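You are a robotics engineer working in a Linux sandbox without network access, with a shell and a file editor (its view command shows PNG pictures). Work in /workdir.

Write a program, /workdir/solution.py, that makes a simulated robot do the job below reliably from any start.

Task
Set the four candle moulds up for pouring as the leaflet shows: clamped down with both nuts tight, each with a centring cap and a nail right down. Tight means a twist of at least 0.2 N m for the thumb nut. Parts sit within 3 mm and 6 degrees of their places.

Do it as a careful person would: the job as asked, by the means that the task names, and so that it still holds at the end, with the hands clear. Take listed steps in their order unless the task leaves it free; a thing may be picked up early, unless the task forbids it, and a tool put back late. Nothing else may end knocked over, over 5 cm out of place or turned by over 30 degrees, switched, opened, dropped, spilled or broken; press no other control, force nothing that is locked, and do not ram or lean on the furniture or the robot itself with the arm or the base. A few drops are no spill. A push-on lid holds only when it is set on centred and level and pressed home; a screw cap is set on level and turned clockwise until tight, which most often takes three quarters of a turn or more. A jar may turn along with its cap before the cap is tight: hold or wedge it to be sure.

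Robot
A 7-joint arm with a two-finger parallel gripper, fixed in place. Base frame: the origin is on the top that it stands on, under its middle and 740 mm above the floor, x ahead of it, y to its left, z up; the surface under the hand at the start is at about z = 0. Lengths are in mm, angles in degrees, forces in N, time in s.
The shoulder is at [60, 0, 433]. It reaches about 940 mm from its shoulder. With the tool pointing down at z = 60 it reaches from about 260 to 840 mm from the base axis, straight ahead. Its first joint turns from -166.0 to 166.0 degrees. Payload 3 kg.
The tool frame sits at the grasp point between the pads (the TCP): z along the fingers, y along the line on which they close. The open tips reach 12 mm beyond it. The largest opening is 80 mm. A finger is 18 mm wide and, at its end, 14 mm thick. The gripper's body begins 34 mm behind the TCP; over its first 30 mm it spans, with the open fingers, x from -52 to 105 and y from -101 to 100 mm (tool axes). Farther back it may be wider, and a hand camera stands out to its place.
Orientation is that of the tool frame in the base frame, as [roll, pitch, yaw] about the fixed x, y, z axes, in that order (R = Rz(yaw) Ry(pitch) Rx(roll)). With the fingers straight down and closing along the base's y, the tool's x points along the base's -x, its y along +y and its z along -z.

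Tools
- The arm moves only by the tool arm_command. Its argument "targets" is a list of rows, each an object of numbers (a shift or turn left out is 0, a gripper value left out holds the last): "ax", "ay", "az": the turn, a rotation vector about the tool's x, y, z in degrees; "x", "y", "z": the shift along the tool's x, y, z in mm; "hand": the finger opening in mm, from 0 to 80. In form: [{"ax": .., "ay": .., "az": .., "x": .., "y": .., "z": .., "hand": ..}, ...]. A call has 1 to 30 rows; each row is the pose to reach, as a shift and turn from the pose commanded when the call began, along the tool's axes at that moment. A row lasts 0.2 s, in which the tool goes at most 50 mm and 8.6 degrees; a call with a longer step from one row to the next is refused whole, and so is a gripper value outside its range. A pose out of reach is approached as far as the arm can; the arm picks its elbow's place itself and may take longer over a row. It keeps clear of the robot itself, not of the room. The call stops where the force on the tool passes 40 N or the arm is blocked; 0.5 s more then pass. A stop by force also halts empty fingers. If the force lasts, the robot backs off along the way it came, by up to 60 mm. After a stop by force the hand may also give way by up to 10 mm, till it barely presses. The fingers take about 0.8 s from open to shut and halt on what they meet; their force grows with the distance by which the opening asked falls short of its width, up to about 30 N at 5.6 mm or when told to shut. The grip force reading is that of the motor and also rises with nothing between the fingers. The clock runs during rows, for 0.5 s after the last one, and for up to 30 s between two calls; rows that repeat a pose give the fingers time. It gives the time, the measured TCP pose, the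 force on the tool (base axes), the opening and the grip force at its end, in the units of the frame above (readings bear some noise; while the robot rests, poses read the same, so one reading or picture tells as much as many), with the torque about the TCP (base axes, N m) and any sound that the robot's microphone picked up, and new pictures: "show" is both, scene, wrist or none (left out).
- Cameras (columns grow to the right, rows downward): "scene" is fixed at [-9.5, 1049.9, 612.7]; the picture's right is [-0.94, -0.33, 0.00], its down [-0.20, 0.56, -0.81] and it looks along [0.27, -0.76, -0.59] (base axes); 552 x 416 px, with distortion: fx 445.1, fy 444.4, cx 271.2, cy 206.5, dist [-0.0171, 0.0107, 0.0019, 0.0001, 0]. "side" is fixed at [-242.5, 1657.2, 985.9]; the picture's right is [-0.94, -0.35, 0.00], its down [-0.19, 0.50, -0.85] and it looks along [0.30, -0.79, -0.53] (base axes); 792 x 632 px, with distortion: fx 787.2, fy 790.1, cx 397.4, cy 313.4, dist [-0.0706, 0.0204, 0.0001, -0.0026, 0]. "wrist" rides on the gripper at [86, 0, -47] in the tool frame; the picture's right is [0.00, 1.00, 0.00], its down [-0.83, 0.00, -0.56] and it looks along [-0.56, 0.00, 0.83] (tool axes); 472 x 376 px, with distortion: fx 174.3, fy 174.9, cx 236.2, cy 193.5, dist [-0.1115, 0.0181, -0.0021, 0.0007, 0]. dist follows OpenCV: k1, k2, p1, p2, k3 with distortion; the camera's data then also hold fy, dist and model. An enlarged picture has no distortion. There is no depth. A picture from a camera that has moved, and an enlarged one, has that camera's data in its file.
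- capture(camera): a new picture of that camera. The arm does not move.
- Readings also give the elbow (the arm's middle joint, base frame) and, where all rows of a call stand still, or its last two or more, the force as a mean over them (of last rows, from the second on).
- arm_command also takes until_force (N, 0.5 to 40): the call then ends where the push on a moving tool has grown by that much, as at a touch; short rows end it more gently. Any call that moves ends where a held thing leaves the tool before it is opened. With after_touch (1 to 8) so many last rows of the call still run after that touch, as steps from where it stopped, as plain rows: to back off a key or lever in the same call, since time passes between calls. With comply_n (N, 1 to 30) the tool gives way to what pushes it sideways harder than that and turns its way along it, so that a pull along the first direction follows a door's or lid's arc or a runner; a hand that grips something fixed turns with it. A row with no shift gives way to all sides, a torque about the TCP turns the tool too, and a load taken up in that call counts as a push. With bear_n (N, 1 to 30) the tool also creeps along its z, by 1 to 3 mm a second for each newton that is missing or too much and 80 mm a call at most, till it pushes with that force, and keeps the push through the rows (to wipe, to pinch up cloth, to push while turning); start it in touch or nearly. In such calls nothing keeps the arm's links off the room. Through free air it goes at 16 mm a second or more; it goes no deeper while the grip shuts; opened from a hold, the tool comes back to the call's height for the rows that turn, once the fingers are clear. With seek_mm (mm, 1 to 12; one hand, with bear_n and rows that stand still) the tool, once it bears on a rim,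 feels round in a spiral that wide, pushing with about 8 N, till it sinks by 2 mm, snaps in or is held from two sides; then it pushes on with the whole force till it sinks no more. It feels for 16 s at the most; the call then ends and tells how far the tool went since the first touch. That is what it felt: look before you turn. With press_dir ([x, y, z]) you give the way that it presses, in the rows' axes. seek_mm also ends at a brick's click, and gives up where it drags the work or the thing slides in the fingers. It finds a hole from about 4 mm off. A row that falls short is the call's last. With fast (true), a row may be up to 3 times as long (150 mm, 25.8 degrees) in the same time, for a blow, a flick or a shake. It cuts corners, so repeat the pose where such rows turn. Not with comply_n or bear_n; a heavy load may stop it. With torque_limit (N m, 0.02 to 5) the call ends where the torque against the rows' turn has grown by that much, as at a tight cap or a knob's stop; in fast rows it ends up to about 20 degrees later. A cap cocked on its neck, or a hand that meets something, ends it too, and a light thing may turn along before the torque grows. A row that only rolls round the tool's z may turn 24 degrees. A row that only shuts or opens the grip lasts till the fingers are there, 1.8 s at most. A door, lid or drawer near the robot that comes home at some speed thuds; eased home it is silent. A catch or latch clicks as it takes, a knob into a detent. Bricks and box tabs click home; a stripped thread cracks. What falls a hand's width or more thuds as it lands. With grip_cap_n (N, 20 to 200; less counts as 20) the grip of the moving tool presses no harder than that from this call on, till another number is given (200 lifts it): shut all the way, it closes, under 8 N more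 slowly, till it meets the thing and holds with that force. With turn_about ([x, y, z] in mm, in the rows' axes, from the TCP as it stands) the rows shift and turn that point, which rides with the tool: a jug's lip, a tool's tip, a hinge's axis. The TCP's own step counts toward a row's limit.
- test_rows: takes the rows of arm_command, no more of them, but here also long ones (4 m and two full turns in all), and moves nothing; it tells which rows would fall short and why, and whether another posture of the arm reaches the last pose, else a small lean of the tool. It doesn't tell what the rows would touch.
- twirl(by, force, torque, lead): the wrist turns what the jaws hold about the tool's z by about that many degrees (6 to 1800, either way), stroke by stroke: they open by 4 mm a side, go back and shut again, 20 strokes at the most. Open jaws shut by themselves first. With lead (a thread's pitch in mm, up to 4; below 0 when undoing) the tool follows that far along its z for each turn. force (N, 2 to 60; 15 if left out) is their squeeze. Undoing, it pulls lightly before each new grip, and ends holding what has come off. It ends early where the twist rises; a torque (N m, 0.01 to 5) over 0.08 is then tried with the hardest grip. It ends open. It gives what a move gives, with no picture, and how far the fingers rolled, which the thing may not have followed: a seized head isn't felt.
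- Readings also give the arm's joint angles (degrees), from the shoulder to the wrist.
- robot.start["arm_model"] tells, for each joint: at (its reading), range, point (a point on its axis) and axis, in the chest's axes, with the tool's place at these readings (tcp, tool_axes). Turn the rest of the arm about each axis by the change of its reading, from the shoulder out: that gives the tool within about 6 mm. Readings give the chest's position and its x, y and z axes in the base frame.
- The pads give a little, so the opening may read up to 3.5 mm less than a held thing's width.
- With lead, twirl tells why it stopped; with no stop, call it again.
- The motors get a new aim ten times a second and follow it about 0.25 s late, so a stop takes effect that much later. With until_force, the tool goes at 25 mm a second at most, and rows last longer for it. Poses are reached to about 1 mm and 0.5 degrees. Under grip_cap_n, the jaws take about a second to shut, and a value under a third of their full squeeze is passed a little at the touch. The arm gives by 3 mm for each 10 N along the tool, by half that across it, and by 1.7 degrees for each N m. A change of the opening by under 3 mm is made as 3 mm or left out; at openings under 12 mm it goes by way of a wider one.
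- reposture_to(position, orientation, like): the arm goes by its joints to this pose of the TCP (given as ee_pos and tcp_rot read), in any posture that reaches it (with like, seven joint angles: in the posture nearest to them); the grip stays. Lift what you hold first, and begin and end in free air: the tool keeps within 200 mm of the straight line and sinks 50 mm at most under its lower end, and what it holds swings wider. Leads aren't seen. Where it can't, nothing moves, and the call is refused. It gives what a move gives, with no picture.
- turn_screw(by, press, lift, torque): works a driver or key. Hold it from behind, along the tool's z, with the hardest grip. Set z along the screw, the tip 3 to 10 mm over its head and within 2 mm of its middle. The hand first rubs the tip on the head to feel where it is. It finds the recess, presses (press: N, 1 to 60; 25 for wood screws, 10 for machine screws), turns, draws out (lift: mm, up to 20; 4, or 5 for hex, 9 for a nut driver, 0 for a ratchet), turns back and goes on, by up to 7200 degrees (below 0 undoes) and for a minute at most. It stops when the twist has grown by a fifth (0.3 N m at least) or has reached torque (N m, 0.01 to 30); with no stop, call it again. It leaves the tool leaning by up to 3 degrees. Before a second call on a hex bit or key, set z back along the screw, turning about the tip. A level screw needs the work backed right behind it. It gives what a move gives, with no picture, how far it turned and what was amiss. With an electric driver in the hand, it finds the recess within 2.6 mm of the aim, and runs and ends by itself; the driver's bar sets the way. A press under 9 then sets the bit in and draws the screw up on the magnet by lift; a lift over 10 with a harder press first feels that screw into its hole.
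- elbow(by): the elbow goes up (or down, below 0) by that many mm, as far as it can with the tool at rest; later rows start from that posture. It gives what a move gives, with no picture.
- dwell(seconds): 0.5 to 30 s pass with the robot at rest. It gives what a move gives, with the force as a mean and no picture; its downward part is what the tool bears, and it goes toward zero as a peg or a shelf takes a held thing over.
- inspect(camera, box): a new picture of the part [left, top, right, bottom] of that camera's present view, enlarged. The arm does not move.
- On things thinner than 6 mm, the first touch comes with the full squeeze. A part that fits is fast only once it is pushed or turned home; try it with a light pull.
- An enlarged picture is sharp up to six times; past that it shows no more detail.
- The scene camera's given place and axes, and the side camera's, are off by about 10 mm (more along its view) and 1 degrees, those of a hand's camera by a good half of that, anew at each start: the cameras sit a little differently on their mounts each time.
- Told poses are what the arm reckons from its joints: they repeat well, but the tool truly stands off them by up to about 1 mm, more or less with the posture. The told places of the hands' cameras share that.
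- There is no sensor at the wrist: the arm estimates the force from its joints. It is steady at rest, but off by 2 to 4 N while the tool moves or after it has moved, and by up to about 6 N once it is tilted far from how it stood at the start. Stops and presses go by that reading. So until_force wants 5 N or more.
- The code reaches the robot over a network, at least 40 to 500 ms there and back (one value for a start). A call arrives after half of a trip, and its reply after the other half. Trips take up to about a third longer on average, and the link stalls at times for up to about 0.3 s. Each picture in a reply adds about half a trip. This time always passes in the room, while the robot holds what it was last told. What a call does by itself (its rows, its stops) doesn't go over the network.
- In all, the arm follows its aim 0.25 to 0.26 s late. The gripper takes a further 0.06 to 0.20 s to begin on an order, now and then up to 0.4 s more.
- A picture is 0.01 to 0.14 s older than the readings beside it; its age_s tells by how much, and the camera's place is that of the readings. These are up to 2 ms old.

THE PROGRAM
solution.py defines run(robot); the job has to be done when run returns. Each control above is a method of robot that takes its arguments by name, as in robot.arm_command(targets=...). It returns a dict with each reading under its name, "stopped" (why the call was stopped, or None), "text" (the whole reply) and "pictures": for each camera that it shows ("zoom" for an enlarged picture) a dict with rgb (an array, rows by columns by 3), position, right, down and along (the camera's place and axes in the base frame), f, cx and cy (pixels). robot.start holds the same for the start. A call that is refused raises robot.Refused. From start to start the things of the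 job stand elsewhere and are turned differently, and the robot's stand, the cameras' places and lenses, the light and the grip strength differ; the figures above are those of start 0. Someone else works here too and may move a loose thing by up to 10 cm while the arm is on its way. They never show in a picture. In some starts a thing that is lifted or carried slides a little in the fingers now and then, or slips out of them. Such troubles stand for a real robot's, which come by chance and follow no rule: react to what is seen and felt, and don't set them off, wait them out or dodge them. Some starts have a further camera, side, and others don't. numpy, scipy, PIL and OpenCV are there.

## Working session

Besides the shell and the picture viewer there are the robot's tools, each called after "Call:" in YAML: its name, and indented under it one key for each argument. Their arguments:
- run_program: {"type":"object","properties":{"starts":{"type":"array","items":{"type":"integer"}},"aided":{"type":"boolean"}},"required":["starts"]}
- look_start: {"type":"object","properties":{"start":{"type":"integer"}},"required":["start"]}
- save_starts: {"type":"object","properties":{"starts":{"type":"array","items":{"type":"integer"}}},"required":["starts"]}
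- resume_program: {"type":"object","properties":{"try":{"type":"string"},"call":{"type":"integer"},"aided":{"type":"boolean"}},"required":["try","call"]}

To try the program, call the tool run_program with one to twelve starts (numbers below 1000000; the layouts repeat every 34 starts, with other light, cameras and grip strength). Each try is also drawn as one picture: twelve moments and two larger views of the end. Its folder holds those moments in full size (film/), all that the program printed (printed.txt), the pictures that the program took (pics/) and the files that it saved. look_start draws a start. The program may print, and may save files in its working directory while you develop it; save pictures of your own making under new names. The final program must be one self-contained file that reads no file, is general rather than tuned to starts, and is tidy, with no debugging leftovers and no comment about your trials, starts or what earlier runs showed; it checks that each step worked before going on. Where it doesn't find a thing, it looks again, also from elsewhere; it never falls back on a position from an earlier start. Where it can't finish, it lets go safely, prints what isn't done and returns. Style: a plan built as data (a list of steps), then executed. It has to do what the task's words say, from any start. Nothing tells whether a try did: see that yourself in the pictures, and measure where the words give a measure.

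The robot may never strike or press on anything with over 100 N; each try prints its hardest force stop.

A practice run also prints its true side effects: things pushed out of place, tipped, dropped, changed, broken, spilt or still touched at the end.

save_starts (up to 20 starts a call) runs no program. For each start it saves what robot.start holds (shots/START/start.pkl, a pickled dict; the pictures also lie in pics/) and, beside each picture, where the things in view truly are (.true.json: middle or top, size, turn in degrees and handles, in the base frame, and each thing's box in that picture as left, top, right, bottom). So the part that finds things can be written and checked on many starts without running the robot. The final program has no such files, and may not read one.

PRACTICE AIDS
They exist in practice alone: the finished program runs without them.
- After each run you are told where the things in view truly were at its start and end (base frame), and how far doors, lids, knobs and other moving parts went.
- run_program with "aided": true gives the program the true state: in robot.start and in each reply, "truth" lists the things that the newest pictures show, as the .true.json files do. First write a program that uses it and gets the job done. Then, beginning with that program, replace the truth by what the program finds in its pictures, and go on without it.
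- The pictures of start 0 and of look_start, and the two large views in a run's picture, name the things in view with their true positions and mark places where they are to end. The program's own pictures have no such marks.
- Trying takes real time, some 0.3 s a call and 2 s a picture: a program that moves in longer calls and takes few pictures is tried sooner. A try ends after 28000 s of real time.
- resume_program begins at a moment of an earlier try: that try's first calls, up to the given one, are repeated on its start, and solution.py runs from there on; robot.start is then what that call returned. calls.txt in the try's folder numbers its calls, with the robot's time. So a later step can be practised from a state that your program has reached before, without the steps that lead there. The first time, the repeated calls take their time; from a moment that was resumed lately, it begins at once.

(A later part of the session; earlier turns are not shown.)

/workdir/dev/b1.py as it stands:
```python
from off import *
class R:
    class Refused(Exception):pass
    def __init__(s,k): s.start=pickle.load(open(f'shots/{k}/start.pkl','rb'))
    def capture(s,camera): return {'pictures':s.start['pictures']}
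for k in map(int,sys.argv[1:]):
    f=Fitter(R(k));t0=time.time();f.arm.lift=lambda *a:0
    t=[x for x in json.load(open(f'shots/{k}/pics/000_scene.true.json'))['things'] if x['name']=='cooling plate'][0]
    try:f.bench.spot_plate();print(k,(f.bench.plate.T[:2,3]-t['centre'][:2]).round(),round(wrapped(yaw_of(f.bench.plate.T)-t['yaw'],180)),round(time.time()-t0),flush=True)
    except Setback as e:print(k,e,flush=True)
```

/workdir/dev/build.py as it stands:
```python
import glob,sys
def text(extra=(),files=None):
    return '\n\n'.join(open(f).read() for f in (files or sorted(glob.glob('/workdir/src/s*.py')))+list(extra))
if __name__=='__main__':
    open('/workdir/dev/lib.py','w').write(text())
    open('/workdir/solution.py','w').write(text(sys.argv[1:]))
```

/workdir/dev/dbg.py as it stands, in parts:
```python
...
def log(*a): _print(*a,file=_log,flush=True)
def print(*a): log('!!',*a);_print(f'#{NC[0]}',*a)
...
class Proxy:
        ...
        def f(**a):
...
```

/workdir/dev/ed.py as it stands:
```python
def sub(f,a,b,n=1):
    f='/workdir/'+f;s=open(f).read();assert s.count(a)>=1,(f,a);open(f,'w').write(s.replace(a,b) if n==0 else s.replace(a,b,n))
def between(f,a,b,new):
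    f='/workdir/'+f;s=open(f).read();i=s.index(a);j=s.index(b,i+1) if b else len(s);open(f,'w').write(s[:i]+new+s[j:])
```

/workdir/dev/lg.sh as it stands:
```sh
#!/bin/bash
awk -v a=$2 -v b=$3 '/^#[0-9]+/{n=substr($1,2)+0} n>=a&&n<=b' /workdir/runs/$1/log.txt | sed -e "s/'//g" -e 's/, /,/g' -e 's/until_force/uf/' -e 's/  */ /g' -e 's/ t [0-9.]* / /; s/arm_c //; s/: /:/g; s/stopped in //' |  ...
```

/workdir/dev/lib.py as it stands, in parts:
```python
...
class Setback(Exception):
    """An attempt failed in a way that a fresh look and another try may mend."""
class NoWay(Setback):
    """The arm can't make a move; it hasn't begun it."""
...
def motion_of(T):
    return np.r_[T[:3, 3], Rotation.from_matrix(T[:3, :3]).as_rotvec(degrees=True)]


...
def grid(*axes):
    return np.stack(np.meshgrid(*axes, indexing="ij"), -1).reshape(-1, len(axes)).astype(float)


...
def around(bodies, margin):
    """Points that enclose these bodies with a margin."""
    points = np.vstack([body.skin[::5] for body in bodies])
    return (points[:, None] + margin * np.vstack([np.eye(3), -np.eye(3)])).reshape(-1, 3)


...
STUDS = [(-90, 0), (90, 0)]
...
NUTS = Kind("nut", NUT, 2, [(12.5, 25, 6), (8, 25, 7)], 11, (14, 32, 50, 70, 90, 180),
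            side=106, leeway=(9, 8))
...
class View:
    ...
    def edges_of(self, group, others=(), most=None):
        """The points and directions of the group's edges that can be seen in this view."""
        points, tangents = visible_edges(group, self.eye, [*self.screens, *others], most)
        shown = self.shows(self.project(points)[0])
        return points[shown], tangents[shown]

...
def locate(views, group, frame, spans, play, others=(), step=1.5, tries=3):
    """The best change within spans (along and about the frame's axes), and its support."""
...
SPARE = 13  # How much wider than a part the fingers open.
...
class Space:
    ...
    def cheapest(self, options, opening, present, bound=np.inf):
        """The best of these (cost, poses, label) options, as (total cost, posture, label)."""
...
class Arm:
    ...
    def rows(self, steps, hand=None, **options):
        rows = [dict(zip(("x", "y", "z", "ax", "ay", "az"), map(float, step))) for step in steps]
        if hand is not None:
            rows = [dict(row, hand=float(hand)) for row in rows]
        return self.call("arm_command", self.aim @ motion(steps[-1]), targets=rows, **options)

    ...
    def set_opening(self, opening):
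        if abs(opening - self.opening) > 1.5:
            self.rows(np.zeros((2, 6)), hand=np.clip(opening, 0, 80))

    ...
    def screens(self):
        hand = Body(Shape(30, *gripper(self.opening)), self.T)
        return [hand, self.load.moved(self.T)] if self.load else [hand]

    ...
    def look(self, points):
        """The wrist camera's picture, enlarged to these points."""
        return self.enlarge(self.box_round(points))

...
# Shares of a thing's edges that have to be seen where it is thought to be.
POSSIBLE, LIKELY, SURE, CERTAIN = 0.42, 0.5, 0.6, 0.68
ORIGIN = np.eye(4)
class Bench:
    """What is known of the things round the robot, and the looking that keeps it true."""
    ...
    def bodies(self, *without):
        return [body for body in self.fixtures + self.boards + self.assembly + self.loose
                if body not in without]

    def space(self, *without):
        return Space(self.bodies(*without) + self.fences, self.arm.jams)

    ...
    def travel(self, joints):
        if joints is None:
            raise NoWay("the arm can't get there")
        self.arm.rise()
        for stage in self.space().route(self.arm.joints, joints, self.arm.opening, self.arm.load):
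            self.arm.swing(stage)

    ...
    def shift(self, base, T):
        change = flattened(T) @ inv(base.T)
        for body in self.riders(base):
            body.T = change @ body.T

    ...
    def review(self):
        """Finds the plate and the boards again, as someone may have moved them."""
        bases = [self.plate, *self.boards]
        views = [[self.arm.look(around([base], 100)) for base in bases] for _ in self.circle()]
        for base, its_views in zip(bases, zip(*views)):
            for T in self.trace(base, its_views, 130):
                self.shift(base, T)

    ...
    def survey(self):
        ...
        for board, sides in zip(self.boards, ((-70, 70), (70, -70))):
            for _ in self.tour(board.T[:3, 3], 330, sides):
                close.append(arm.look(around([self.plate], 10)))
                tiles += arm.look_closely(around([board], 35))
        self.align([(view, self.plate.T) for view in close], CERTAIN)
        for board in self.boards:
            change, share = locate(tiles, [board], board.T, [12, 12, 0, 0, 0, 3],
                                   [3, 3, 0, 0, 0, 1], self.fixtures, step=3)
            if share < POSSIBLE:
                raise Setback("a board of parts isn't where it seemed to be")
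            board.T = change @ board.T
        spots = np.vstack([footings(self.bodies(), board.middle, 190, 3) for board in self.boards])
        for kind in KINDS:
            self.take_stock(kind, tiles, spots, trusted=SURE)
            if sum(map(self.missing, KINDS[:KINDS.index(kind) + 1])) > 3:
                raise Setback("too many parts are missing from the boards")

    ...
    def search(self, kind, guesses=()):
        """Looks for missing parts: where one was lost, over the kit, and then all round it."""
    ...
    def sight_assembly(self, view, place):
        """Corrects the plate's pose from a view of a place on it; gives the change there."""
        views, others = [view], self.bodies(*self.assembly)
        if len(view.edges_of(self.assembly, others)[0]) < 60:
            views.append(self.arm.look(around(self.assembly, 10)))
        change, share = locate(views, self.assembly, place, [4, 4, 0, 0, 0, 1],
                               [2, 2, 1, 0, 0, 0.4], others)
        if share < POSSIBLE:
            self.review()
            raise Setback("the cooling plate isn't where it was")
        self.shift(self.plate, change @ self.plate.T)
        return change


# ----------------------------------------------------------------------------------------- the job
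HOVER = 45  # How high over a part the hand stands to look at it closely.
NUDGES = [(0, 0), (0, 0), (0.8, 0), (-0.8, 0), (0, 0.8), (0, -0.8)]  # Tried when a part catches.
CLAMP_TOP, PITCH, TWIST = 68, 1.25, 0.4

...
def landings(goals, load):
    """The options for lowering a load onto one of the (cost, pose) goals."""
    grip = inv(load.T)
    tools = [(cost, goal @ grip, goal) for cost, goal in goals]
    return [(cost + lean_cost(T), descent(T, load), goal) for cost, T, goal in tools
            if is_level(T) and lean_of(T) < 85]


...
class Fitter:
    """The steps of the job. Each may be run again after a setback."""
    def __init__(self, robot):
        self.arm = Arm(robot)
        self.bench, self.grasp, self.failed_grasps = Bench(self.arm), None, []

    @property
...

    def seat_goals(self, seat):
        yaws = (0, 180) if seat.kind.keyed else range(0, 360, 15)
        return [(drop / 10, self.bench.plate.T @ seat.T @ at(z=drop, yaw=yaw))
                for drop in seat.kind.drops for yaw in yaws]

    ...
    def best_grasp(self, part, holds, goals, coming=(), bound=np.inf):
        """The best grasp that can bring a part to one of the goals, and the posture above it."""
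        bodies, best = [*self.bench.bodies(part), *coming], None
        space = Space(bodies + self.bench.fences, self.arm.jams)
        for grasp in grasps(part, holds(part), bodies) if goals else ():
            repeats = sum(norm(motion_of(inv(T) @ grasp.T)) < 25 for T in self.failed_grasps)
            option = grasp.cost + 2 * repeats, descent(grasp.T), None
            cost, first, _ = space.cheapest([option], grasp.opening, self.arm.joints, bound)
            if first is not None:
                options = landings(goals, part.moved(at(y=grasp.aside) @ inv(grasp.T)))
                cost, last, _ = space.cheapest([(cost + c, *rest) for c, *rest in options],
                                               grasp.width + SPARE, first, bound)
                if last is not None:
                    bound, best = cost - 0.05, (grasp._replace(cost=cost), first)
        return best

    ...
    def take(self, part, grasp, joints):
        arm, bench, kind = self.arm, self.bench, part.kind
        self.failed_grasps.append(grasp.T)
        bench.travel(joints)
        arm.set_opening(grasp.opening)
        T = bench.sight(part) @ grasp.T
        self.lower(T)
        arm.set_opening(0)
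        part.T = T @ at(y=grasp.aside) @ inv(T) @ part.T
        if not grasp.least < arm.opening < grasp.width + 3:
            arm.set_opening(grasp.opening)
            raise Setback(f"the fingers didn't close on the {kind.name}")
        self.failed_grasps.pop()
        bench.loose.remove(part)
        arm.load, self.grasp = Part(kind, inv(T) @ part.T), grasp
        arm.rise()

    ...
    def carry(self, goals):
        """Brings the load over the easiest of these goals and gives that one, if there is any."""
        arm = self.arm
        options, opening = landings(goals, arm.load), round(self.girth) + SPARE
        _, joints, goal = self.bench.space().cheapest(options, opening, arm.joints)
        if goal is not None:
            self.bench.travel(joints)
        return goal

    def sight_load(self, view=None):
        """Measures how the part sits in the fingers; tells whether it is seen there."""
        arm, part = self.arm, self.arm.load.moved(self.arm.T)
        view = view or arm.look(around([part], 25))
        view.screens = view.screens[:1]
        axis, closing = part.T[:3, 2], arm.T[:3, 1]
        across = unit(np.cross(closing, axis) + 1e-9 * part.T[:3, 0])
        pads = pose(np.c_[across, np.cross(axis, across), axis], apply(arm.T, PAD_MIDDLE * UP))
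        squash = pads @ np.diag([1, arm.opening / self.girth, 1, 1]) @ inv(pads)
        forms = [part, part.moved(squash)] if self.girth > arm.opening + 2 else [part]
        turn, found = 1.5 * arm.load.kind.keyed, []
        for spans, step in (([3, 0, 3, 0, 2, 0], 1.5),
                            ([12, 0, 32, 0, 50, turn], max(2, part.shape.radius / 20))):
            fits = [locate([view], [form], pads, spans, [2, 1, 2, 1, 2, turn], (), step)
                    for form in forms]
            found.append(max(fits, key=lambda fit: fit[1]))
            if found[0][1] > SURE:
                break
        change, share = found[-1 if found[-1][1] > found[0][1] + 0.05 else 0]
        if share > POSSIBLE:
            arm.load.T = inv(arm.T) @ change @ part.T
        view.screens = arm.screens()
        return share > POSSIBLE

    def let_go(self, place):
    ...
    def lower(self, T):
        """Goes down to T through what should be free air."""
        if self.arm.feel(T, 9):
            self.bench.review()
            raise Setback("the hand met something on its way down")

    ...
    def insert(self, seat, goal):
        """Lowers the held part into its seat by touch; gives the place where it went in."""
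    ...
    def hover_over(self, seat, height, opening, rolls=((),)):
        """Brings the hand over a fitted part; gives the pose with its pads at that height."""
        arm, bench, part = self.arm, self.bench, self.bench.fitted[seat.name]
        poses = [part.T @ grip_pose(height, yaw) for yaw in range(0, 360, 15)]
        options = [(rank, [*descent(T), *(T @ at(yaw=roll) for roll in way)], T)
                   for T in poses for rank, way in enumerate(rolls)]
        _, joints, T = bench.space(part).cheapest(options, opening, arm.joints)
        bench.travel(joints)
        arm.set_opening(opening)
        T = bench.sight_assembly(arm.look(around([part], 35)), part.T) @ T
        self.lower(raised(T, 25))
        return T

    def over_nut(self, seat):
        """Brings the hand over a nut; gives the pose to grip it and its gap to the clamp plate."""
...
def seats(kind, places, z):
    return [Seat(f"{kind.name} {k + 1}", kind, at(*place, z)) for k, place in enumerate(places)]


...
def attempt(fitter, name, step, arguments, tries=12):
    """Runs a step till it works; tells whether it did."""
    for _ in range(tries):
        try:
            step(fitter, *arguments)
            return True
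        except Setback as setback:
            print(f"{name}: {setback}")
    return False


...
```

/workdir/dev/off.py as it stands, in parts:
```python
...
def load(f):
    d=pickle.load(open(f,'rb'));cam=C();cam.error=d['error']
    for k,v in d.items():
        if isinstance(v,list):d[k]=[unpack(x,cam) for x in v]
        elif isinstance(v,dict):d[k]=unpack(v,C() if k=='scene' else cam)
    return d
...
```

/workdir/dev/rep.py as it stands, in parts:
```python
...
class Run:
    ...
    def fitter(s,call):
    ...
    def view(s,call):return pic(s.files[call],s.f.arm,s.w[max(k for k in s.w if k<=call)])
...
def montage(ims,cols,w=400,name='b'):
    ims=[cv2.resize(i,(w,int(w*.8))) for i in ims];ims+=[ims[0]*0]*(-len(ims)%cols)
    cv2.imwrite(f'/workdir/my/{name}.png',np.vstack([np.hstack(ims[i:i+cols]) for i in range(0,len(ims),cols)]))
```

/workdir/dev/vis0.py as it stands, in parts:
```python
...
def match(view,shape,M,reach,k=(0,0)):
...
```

```bash
cd /workdir; ls -la --time-style=full-iso runs/023_start123 runs/023_start123/pics | cut -c25-120 | grep -v json | tail -22; cat runs/023_start123/printed.txt; cut -c1-220 runs/023_start123/log.txt | grep -v repos; free -m; cp -r runs/023_start123/pics my/keep/123; for k in 113 114 47 49 63; do ls -l --time-style=full-iso runs/023_start$k/{solution.py,log.txt,film.png} | cut -c25-120; done; dmesg 2>/dev/null | tail -5
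```

```text
 230024 1970-01-01 00:00:00.000000000 +0000 018_zoom.png
 229220 1970-01-01 00:00:00.000000000 +0000 021_zoom.png
 222903 1970-01-01 00:00:00.000000000 +0000 023_zoom.png
 215078 1970-01-01 00:00:00.000000000 +0000 024_zoom.png
 228375 1970-01-01 00:00:00.000000000 +0000 025_zoom.png
 223083 1970-01-01 00:00:00.000000000 +0000 026_zoom.png
 234651 1970-01-01 00:00:00.000000000 +0000 027_zoom.png
 215356 1970-01-01 00:00:00.000000000 +0000 030_zoom.png
 233978 1970-01-01 00:00:00.000000000 +0000 031_zoom.png
 252688 1970-01-01 00:00:00.000000000 +0000 032_zoom.png
 230913 1970-01-01 00:00:00.000000000 +0000 033_zoom.png
 248234 1970-01-01 00:00:00.000000000 +0000 034_zoom.png
 224691 1970-01-01 00:00:00.000000000 +0000 036_zoom.png
 233004 1970-01-01 00:00:00.000000000 +0000 037_zoom.png
 238135 1970-01-01 00:00:00.000000000 +0000 038_zoom.png
 240788 1970-01-01 00:00:00.000000000 +0000 039_zoom.png
 234841 1970-01-01 00:00:00.000000000 +0000 040_zoom.png
 219335 1970-01-01 00:00:00.000000000 +0000 043_zoom.png
 234429 1970-01-01 00:00:00.000000000 +0000 044_zoom.png
 233042 1970-01-01 00:00:00.000000000 +0000 045_zoom.png
 235510 1970-01-01 00:00:00.000000000 +0000 046_zoom.png
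 232723 1970-01-01 00:00:00.000000000 +0000 047_zoom.png
== find the parts #0
#1 arm_c {'to': [0, 0, -59, 0, 0, 0]} t 1.2 [337.2, 410.8, 330.4] F [-0.5, 0.8, 1.5] w 79.9 0.0 [55, -1, 1, 136, 0, 45, 56]   
   sightings PLATE 3s 0.72 [273 270] 91; 0.36 [269 348] 91; 0.24 [750 -58] 90;
   sightings PLATE 0s 0.91 [252 263] 90; 0.37 [253 189] 90; 0.36 [252 336] 90;
   sightings PLATE 0s 0.90 [258 257] 90; 0.33 [258 330] 90; 0.26 [259 219] 90;
   sightings PLATE 0s 0.82 [260 264] 90; 0.35 [260 190] 90; 0.32 [259 339] 90;
   cal [ 3.82  0.34  2.39 -0.23  0.17 -0.53] [257.  261.2   0.    0.    0.   90.8] [0.91 0.9  0.83]
   sightings RACK 11s 0.68 [323 535] -88; 0.49 [599 227] -179; 0.47 [288  -6] 90;
   sightings BOARD 4s 0.73 [323 535] 91; 0.69 [288  -7] 90; 0.62 [599 227] 0;
   sightings LEAFLET 0s 0.87 [558 261] -89; 0.61 [552 153] -89; 0.56 [561 367] -90;
   cal [ 3.68  0.15  2.39 -0.22  0.18 -0.41] [257.  260.8   0.    0.    0.   90.6] [0.84 0.91 0.83 0.8  0.84 0.87 0.84 0.8  0.74 0.8 ]
   survey #41 0.57 [ 1.6  0.2  0.   0.   0.  -0.1] [323.2 533.3   0.    0.    0.  -88.8]
   survey #41 0.67 [ 0.5  0.5  0.   0.   0.  -0.1] [287.8  -6.    0.    0.    0.   89.9]
               total        used        free      shared  buff/cache   available
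Mem:            3984         344        3483          13         381        3640
Swap:              0           0           0
 1355973 1970-01-01 00:00:00.000000000 +0000 runs/023_start113/film.png
   64459 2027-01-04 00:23:07.123727045 +0000 runs/023_start113/log.txt
   94853 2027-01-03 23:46:37.556045935 +0000 runs/023_start113/solution.py
 1516742 1970-01-01 00:00:00.000000000 +0000 runs/023_start114/film.png
   68982 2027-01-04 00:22:43.947725937 +0000 runs/023_start114/log.txt
   94853 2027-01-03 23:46:47.801248572 +0000 runs/023_start114/solution.py
 1491005 1970-01-01 00:00:00.000000000 +0000 runs/023_start47/film.png
   65073 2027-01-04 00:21:10.447721468 +0000 runs/023_start47/log.txt
   94853 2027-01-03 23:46:37.472244490 +0000 runs/023_start47/solution.py
 1464626 1970-01-01 00:00:00.000000000 +0000 runs/023_start49/film.png
   64152 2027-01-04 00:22:43.959725938 +0000 runs/023_start49/log.txt
   94853 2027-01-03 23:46:37.706155269 +0000 runs/023_start49/solution.py
 1404374 1970-01-01 00:00:00.000000000 +0000 runs/023_start63/film.png
   63543 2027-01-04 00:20:22.087719156 +0000 runs/023_start63/log.txt
   94853 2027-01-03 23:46:47.626907142 +0000 runs/023_start63/solution.py
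```

```bash
cd /workdir && sed -i 's/^GRAIN = 0.2 /GRAIN = 0.19 /' src/s3_vision.py && cat > dev/sm.py <<'E'
import sys,re,glob,collections
for d in sorted(glob.glob(f'/workdir/runs/{sys.argv[1]}*')):
    L=open(d+'/log.txt').read().split('\n');m=collections.defaultdict(list);tw=[];step='';ins=collections.Counter();notes=[];mem=''
    for l in L:
        if l.startswith('=='):
            step=l[3:].split(' #')[0];x=re.search(r"\['(\d+)', '(\d+)'\] cpu (\d+)",l)
            if x:mem='%dMB %ss'%(int(x[1])//1024,x[3])
            if step.startswith(('run','tighten')):tw.append('|')
        x=re.match(r'   (\w+) #(\d+) ([\d.]+)',l)
        if x:m[x[1]].append((float(x[3]),x[2]))
        x=re.match(r'   check \w+ \[([\d.]+)',l)
        if x:m['check'].append((float(x[1]),''))
        if ' twirl ' in l:tw.append('T' if 'torque asked' in l else 'r' if 'rose' in l or 'rise' in l else 's' if 'slip' in l else '.')
        if "'until_force': 7" in l:ins[step]+=1
        for k in('REFUSED','blocked','passed','out of reach',"robot's body",'crack'):
            if k in l:notes.append(k[:7]+l.split()[0])
    print(d.split('start')[1],mem,' '.join('%s:%.2f#%s'%(k.replace('sight_','')[:5],*min(v)) for k,v in m.items() if min(v)[0]<.62),''.join(tw),*[f'{k[4:]}x{v}' for k,v in ins.items() if v>1],*notes[:8])
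E
python3 dev/sm.py 023; grep -h twirl runs/023_start113/log.txt | sed -E "s/'//g" | cut -c1-420
```

```text
113  surve:0.52#45 assem:0.55#236 |...|...|T|T|T|T mould 4x2
114  load:0.49#368 assem:0.55#272 |...|...|T|T|T|T mould 2x4 nail 2x2 REFUSED#417 REFUSED#418
123  surve:0.57#41 
47  assem:0.51#235 |...|...|T|T|T|T mould 2x5 REFUSED#146 REFUSED#148 REFUSED#357
49  assem:0.53#219 |...|...|T|sT|T|T nail 3x2
63  surve:0.59#41 load:0.54#131 assem:0.57#235 |...|...|T|T|T|T
#224 twirl {by: 700.0, force: 15, torque: 0.4, lead: 1.25} t 485.8 [261.5, 247.9, 89.4] F [0.0, 1.4, -0.9] w 40.9 0.1 [50, 24, 3, 164, 9, -8, -6] [-0.24, -0.06, 0.09]  [fingers rolled: 700.0, strokes: 6]
#232 twirl {by: 700.0, force: 15, torque: 0.4, lead: 1.25} t 546.5 [261.3, 248.0, 88.1] F [-2.4, 1.1, 0.0] w 40.6 0.0 [50, 24, 3, 164, 7, -8, -6] [-0.07, -0.2, 0.02]  [fingers rolled: 700.0, strokes: 6]
#240 twirl {by: 547.05, force: 15, torque: 0.4, lead: 1.25} t 595.8 [261.0, 247.8, 85.2] F [0.8, -0.3, -1.0] w 41.5 0.1 [50, 25, 5, 163, 18, -8, 14] [0.04, 0.03, 0.08]  [fingers rolled: 547.0, strokes: 5]
#253 twirl {by: 700.0, force: 15, torque: 0.4, lead: 1.25} t 664.2 [260.4, 68.4, 90.1] F [1.0, -0.4, 0.2] w 40.6 0.1 [66, 26, -22, 162, 125, 12, 6] [0.02, 0.15, 0.05]  [fingers rolled: 700.0, strokes: 6]
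#261 twirl {by: 700.0, force: 15, torque: 0.4, lead: 1.25} t 725.9 [258.7, 68.9, 86.2] F [0.3, -0.2, -1.0] w 41.5 0.0 [68, 28, -24, 162, 127, 13, 6] [-0.08, 0.13, 0.04]  [fingers rolled: 700.0, strokes: 6]
#269 twirl {by: 533.29, force: 15, torque: 0.4, lead: 1.25} t 775.6 [256.1, 69.0, 83.1] F [-0.2, 0.7, 0.5] w 40.6 0.1 [66, 28, -22, 162, 128, 13, 16] [-0.06, 0.04, -0.04]  [fingers rolled: 533.0, strokes: 5]
#282 twirl {by: 400.0, force: 30, torque: 0.4, lead: 1.25} t 830.6 [254.3, 69.8, 84.4] F [0.7, -0.2, 1.7] w 39.6 0.1 [69, 28, -24, 163, 128, 14, 10] [0.04, 0.06, 0.1] the twist at the wrist rose to the torque asked for [fingers rolled: 370.0, strokes: 5]
#296 twirl {by: 400.0, force: 30, torque: 0.4, lead: 1.25} t 877.0 [260.6, 249.3, 85.4] F [-1.0, 1.4, 0.0] w 40.6 0.0 [49, 25, 6, 163, 17, -9, 4] [-0.13, -0.14, 0.03] the twist at the wrist rose to the torque asked for [fingers rolled: 230.0, strokes: 4]
#309 twirl {by: 400.0, force: 30, torque: 0.4, lead: 1.25} t 921.6 [254.3, 69.7, 83.8] F [0.3, 0.3, 0.2] w 40.9 0.0 [78, 30, -30, 164, 125, 18, -26] [-0.01, 0.05, 0.15] the twist at the wrist rose to the torque asked for [fingers rolled: 152.0, strokes: 4]
#322 twirl {by: 400.0, force: 30, torque: 0.4, lead: 1.25} t 967.5 [260.4, 248.6, 85.4] F [-1.3, 2.1, -0.2] w 39.6 0.0 [49, 25, 5, 163, 14, -9, -2] [-0.21, -0.05, 0.13] the twist at the wrist rose to the torque asked for [fingers rolled: 154.0, strokes: 4]
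```

```bash
cd /workdir && cat > dev/ls.sh <<'E'
#!/bin/bash
/workdir/dev/lg.sh $1 $2 $3 400 | grep -v -E "^#[0-9]+ repos \{dq:[0-9]+\}.*\] *$|^#[0-9]+ \{to:\[[-0-9]+,[-0-9]+,[-0-9]+,0,0,0\].*\] *$" | sed -E 's/ \[[-0-9]+,[-0-9]+,[-0-9]+,[-0-9]+,[-0-9]+,[-0-9]+,[-0-9]+\] ?/ /' | cut -c1-${4:-170}
E
chmod +x dev/ls.sh; grep -n "^== fit mould" runs/023_start47/log.txt runs/023_start114/log.txt | cut -d: -f3 | tr '\n' ' '; echo; dev/ls.sh 023_start47 66 96; echo; dev/ls.sh 023_start114 66 84; grep -h REFUSED runs/023*/log.txt | cut -c1-330
```

```text
== fit mould 1 #41 == fit mould 2 #57 == fit mould 3 #97 == fit mould 4 #114 == fit mould 1 #41 == fit mould 2 #57 == fit mould 3 #86 == fit mould 4 #105 
 sight_load #67 0.79 [-0.7 -0.2 -0.2 -0. -0. -0. ] [298.7 255.4 127.6 -0.1 -0.3 27. ]
 sight_assembly #67 0.86 n358 [ 0. 0.3 0.5 0. 0. -0. ] [263.9 295. 0.5 0. 0. 87.1]
#68 {uf:9,to:[-13,0,87,0,0,0]} [298.8,257.0,106.5] F [0.0,1.6,-1.1] w 44.5 31.7 
 sight_load #69 0.79 [ 0.2 -0.1 0.2 -0. -0.1 0. ] [299.1 256.7 39.7 -0.1 -0.3 27. ]
 sight_assembly #69 0.80 n182 [ 0.3 -0.3 0.2 0. 0. 0.2] [264.2 294.8 0.2 0. 0. 87.3]
#70 {uf:9,to:[-2,0,13,0,0,0]} [299.4,255.8,93.0] F [1.2,1.6,-0.9] w 44.5 32.1 
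#71 {uf:7,to:[-3,0,19,0,0,0]} [299.7,256.4,87.0] F [-0.3,2.2,-1.4] w 44.5 32.1 row 5:touch 
 sight_load #73 0.78 [-0. -0. -0.2 0.1 0.1 0. ] [299.6 255.8 39.5 -0. 0.1 27.4]
 sight_assembly #73 0.81 n185 [-0.4 0.1 0.1 0. 0. -0. ] [263.8 294.7 0.1 0. 0. 87.3]
#74 {uf:9,to:[-1,1,13,0,0,0]} [298.8,256.5,93.2] F [-0.5,1.3,0.2] w 44.5 32.5 
#75 {uf:7,to:[-3,0,19,0,0,0]} [299.3,257.2,84.7] F [2.3,1.9,-1.2] w 44.5 31.3 row 8:touch 
#76 {uf:15,to:[-1,0,11,0,0,0]} [299.8,257.2,84.5] F [3.5,1.0,-2.9] w 44.5 31.6 row 5:touch 
#77 {uf:15,to:[0,0,11,0,0,0]} [299.3,257.5,84.7] F [1.7,0.7,-0.9] w 44.5 31.5 row 4:touch 
#78 {uf:15,to:[0,0,11,0,0,0]} [299.3,257.0,84.7] F [0.6,2.4,-0.9] w 44.5 31.9 row 4:touch 
 sight_load #80 0.76 [ 0.2 0.2 -0.1 0.1 0.2 -0. ] [298.5 256. 38.7 0.1 0.5 27.3]
 sight_assembly #80 0.81 n177 [ 0.3 -0.1 0.2 0. 0. -0. ] [264.1 294.8 0.2 0. 0. 87.3]
#81 {uf:9,to:[-2,-1,13,0,0,0]} [299.5,255.5,93.2] F [0.5,0.9,-2.1] w 44.5 31.7 
#82 {uf:7,to:[-3,0,19,0,0,0]} [299.6,256.4,86.7] F [-0.8,0.2,-2.0] w 44.5 32.3 row 5:touch 
 sight_load #84 0.78 [-0.3 -0.3 0. 0. 0.1 0. ] [299.8 254. 39.7 -0.5 0.1 27.2]
 sight_assembly #84 0.82 n181 [-0.1 -0. 0.2 0. 0. 0. ] [264. 294.7 0.2 0. 0. 87.3]
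#85 {uf:9,to:[-1,1,13,0,0,0]} [298.1,255.4,93.4] F [0.1,2.1,-0.7] w 44.5 31.8 
#86 {uf:7,to:[-3,0,19,0,0,0]} [299.1,256.5,84.6] F [0.9,0.0,1.5] w 44.5 32.0 row 7:touch 
#87 {uf:15,to:[-1,1,10,0,0,0]} [299.5,256.7,84.4] F [2.5,1.3,-0.2] w 44.5 32.1 row 5:touch 
#88 {uf:15,to:[-1,1,10,0,0,0]} [299.3,256.5,84.4] F [2.5,3.6,-0.8] w 44.5 31.7 row 5:touch 
#89 {uf:15,to:[-1,1,10,0,0,0]} [299.3,256.9,84.4] F [2.1,3.6,-1.0] w 44.5 31.1 row 5:touch 
 sight_load #91 0.80 [ 0.5 0.2 0.6 0.2 -0.9 0. ] [298.9 256. 39.3 0.4 -0.2 27.4]
 sight_assembly #91 0.80 n177 [0.1 0.2 0.5 0. 0. 0. ] [264. 294.9 0.5 0. 0. 87.3]
#92 {uf:9,to:[-2,0,13,0,1,0]} [298.3,255.7,92.7] F [-0.6,0.3,-1.0] w 44.5 32.0 
#93 {uf:7,to:[-3,0,19,0,0,0]} [299.0,256.3,84.4] F [1.0,1.6,-0.3] w 44.5 31.8 row 7:touch 
#94 {uf:15,to:[-2,0,10,0,0,0]} [298.6,255.8,76.8] F [1.3,0.1,6.9] w 44.5 32.0 
#95 {to:[0,0,0,0,0,0,54]} [298.6,255.7,76.7] F [1.0,1.0,1.1] w 54.5 0.0 
 let_go #97 0.87 [-0.8 -0.5 0.3 0.1 -0. -0. ] [298.4 255.7 10.3 0.1 -0.1 27.3]
== fit mould 3 #97
 grasp squar mould [295. 130. 43.] tilt 0 24 7s (lean 14,[0.4,0.7,67.4,-180.0,-15.0,-120.0],44.5,0.0,1.8)

 sight_load #67 0.69 [-0.5 0. 0.2 -0.1 -0.1 0. ] [280.7 216.9 128.5 -0.1 -0.1 33.2]
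 sight_assembly #67 0.83 n292 [-0.4 -0.1 0.1 0. 0. 0. ] [241.5 252.9 0.1 0. 0. 93. ]
#68 {uf:9,to:[-23,0,86,0,0,0]} [281.0,218.1,107.6] F [0.7,0.2,0.0] w 44.2 28.3 
 sight_load #69 0.73 [ 0.2 -0.1 0.1 -0. -0. 0. ] [280.9 217.9 38.9 -0.1 -0.1 33.2]
 sight_assembly #69 0.86 n136 [ 0.6 0.3 -0.2 0. 0. 0.2] [241.7 253.3 -0.2 0. 0. 93.2]
#70 {uf:9,to:[-4,0,13,0,0,0]} [281.2,218.4,94.7] F [2.1,1.0,-0.3] w 44.2 28.0 
#71 {uf:7,to:[-5,0,18,0,0,0]} [281.1,218.4,88.6] F [1.8,0.7,1.3] w 44.2 27.9 row 5:touch 
 sight_load #73 0.73 [ 0.1 -0.3 -0.1 -0. 0. 0. ] [281.1 218.1 39. -0.2 -0.1 33.2]
 sight_assembly #73 0.86 n135 [-0. 0.1 -0.2 0. 0. 0. ] [241.6 253.3 -0.2 0. 0. 93.2]
#74 {uf:9,to:[-3,1,13,0,0,0]} [280.2,218.9,94.9] F [0.5,2.1,-1.3] w 44.2 27.5 
#75 {uf:7,to:[-5,0,18,0,0,0]} [280.6,218.6,88.3] F [2.1,0.4,-0.3] w 44.2 28.0 row 5:touch 
 sight_load #77 0.74 [-0.2 0.3 -0. -0. 0.1 0. ] [279.9 218.6 39.4 0.2 0. 33.2]
 sight_assembly #77 0.83 n137 [-0.2 -0.1 -0.1 0. 0. -0. ] [241.6 253.1 -0.1 0. 0. 93.2]
#78 {uf:9,to:[-4,-1,12,0,0,0]} [281.8,218.2,95.3] F [1.3,0.3,-0.4] w 44.2 27.9 
#79 {uf:7,to:[-5,0,18,0,0,0]} [281.2,218.8,88.9] F [0.2,-0.6,0.4] w 44.2 28.4 row 5:touch 
 sight_load #81 0.74 [ 0. -0.2 0.2 -0. -0.1 -0. ] [281.2 218. 38.8 -0.3 0. 33.2]
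 sight_assembly #81 0.87 n137 [ 0.1 0.1 -0.1 0. 0. -0. ] [241.6 253.3 -0.1 0. 0. 93.1]
#82 {uf:9,to:[-3,1,13,0,0,0]} [280.4,218.6,94.9] F [-0.2,0.4,0.9] w 44.2 28.2 
#83 {uf:7,to:[-5,0,18,0,0,0]} [280.6,218.8,78.1] F [1.9,-0.1,1.4] w 44.2 28.2 row 10:touch 
#84 {to:[0,0,0,0,0,0,54]} [280.5,218.7,78.1] F [1.5,0.5,1.7] w 54.3 0.0 
#417 REFUSED reposture_to it found no way there; nothing moved [-12.   -23.28  36.07 165.91  47.61  35.88 -15.  ]
#418 REFUSED reposture_to it found no way there; nothing moved [-22.     2.01  38.04 161.21  98.95   2.79  10.85]
#146 REFUSED reposture_to it found no way there; nothing moved [ 88.06  38.04   1.17 110.28 -28.01  23.79  69.  ]
#148 REFUSED reposture_to it found no way there; nothing moved [ 88.06  38.04   1.17 110.28 -28.01  23.79  69.  ]
#357 REFUSED reposture_to it found no way there; nothing moved [  2.95 -13.77  37.39 169.67  52.5   22.34  -5.  ]
```

```bash
cd /workdir && grep -h "sight_assembly" runs/023_start47/log.txt | awk '{printf "%s:%s:%s ",$2,$3,$4}'; cat > dev/mj.py <<'E'
from rep import *
montage([cv2.imread('/workdir/runs/'+f) for f in sys.argv[3:]],int(sys.argv[1]),int(sys.argv[2]))
E
python3 dev/mj.py 3 520 023_start47/d0235_sight_assembly.jpg 023_start114/d0368_sight_load.jpg 023_start63/d0131_sight_load.jpg
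```

```text
#50:0.90:n238 #52:0.81:n189 #67:0.86:n358 #69:0.80:n182 #73:0.81:n185 #80:0.81:n177 #84:0.82:n181 #91:0.80:n177 #107:0.87:n280 #109:0.81:n182 #124:0.74:n288 #126:0.78:n200 #137:0.79:n1202 #166:0.69:n700 #168:0.66:n479 #185:0.81:n370 #187:0.77:n236 #202:0.74:n104 #204:0.72:n79 #212:0.83:n245 #220:0.55:n305 #228:0.55:n265 #235:0.51:n220 #240:0.84:n244 #247:0.63:n243 #255:0.68:n244 #263:0.57:n422 #269:0.70:n418 #277:0.72:n313 #282:0.69:n232 #289:0.68:n231 #294:0.71:n472 #301:0.70:n408 #306:0.79:n214 #313:0.74:n215 #325:0.79:n509 #327:0.71:n257 #341:0.79:n273 #343:0.72:n129 #361:0.75:n449 #363:0.66:n199 #379:0.82:n457 #381:0.83:n292 #396:0.80:n1307 #398:0.80:n1257 #412:0.80:n632 #414:0.81:n624 #428:0.72:n1682 #430:0.71:n1656 #445:0.74:n861 #447:0.75:n777 #456:0.63:n1223 #461:0.68:n648 #466:0.64:n1129 #471:0.67:n672 #479:0.71:n1868 
```

View /workdir/my/b.png

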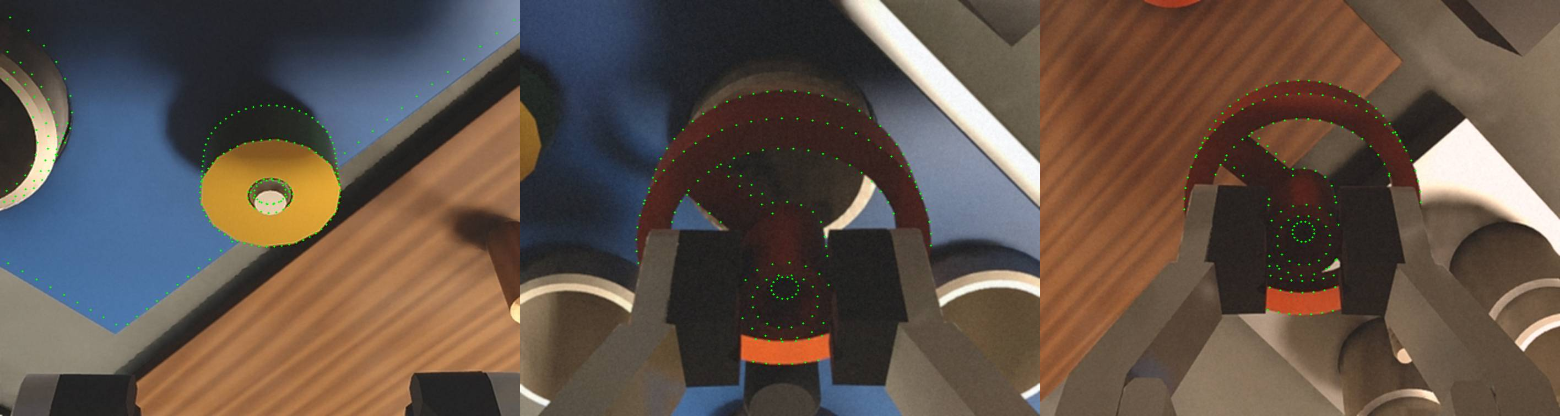

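```bash
cd /workdir && export OMP_NUM_THREADS=1 OPENBLAS_NUM_THREADS=1 && cat > /tmp/e2.py <<'E'
import sys;sys.path.insert(0,'dev')
from ed import *
H,G,V,P,A,B,J=['src/%s.py'%n for n in('s0_head','s1_geometry','s3_vision','s5_planning','s6_arm','s7_bench','s8_job')]
sub(B,'POSSIBLE, LIKELY, SURE, CERTAIN = 0.42,','FAINT, POSSIBLE, LIKELY, SURE, CERTAIN = 0.35, 0.42,')
sub(B,'''            if share < POSSIBLE:
                raise Setback("a board of parts isn't''','''            if share < FAINT:
                raise Setback("a board of parts isn't''')
between(B,'        views, others = [view], self.bodies(*self.assembly)',None,'''        views, others = [view], self.bodies(*self.assembly)
        for widen in (len(view.edges_of(self.assembly, others)[0]) < 60, True):
            if widen:
                views = [view, self.arm.look(around(self.assembly, 10))]
            change, share = locate(views, self.assembly, place, [4, 4, 0, 0, 0, 1],
                                   [2, 2, 1, 0, 0, 0.4], others)
            if share > POSSIBLE:
                self.shift(self.plate, change @ self.plate.T)
                return change
        self.review()
        raise Setback("the cooling plate isn't where it was")
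''')
between(J,'NUDGES = ','CLAMP_TOP','''# The sideways shifts that are tried in turn when a part catches on the rim of its seat.
NUDGES = [(0, 0), (0, 0), (0.8, 0), (-0.8, 0), (0, 0.8), (0, -0.8), *grid((-1, 1), (-1, 1))]
''')
sub(J,'''        self.bench, self.grasp, self.failed_grasps = Bench(self.arm), None, []
''','''        self.bench, self.grasp = Bench(self.arm), None
        self.trying, self.flops = [], []  # The tool's pose in this try, and in those that failed.
''')
sub(J,'''    def seat_goals(''','''    def reluctance(self, T):
        """A cost that makes a new try differ from those that failed."""
        return 2 * sum(norm(motion_of(inv(flop) @ T)) < 25 for flop in self.flops)

    def approach(self, options, opening, *without):
        """Brings the hand to the best of these options and gives its label, if there is any."""
        options = [(cost + self.reluctance(poses[-1]), poses, (poses[-1:], label))
                   for cost, poses, label in options]
        _, joints, choice = self.bench.space(*without).cheapest(options, opening, self.arm.joints)
        if choice is None:
            return None
        self.trying, label = choice
        self.bench.travel(joints)
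        return label

    def seat_goals(''')
sub(J,'''            repeats = sum(norm(motion_of(inv(T) @ grasp.T)) < 25 for T in self.failed_grasps)
            option = grasp.cost + 2 * repeats,''','''            option = grasp.cost + self.reluctance(grasp.T),''')
sub(J,'        self.failed_grasps.append(grasp.T)\n','        self.trying = [grasp.T]\n')
sub(J,'        self.failed_grasps.pop()\n','        self.trying = []\n')
sub(J,'''        arm = self.arm
        options, opening = landings(goals, arm.load), round(self.girth) + SPARE
        _, joints, goal = self.bench.space().cheapest(options, opening, arm.joints)
        if goal is not None:
            self.bench.travel(joints)
        return goal
''','''        return self.approach(landings(goals, self.arm.load), round(self.girth) + SPARE)
''')
sub(J,'''        change, share = found[-1 if found[-1][1] > found[0][1] + 0.05 else 0]
        if share > POSSIBLE:
            arm.load.T = inv(arm.T) @ change @ part.T
        view.screens = arm.screens()
        return share > POSSIBLE
''','''        shifted = found[-1][1] > max(found[0][1] + 0.05, POSSIBLE)
        change, share = found[-1 if shifted else 0]
        if share > FAINT:
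            arm.load.T = inv(arm.T) @ change @ part.T
        view.screens = arm.screens()
        return share > FAINT
''')
sub(J,'''        _, joints, T = bench.space(part).cheapest(options, opening, arm.joints)
        bench.travel(joints)
''','''        T = self.approach(options, opening, part)
        if T is None:
            raise NoWay(f"the hand can't get over {seat.name}")
''')
sub(J,'''    for _ in range(tries):
        try:
            step(fitter, *arguments)
            return True
        except Setback as setback:
''','''    fitter.flops = []
    for _ in range(tries):
        fitter.trying = []
        try:
            step(fitter, *arguments)
            return True
        except Setback as setback:
            fitter.flops += fitter.trying
''')
E
python3 /tmp/e2.py; awk 'length>100{print FILENAME":"FNR": "$0}' src/*.py; python3 dev/build.py
cat > dev/torq.py <<'E'
_attempt3=attempt
def undo(f,seat):
    f.lower(f.over_nut(seat)[0]);a=f.arm;a.set_opening(0);t=[a.reading['torque'][2]]
    for d in (1,1,1,2,3,5,8):a.rows([[0,0,0,0,0,-d]]*2);t.append(a.reading['torque'][2])
    log('   UNDO',seat.name,a.reading['grasp_force'],t);a.set_opening(38)
def attempt(f,name,*a,**k):
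    if name=='fit cap 1':
        for s in seats(NUTS,STUDS,75.4):_attempt3(f,'undo',undo,(s,));_attempt3(f,'tighten again',Fitter.tighten,(s,))
    return _attempt3(f,name,*a,**k)
E
(timeout 500 python3 dev/b1.py 0 1 2 3 4 5 > /tmp/b1a.txt 2>&1 &); timeout 500 python3 dev/mock.py 5 2>&1 | tail -20; cat /tmp/b1a.txt
```

```text
5 mo8 ca0?(5) caX? nu8 nu8 ca15 ca0(6) ca35 ca45(4) | <t cap 2:-134> 61 3058 135s
0 [-2. -1.] 0 4
1 [ 8. 17.] 0 4
2 [34. -1.] 1 3
3 [ 19. -16.] 0 4
4 [10.  5.] 1 3
5 [-7. -5.] -1 4
```

```bash
cd /workdir && python3 dev/build.py dev/dbg.py dev/torq.py
```

```text
(no output)
```

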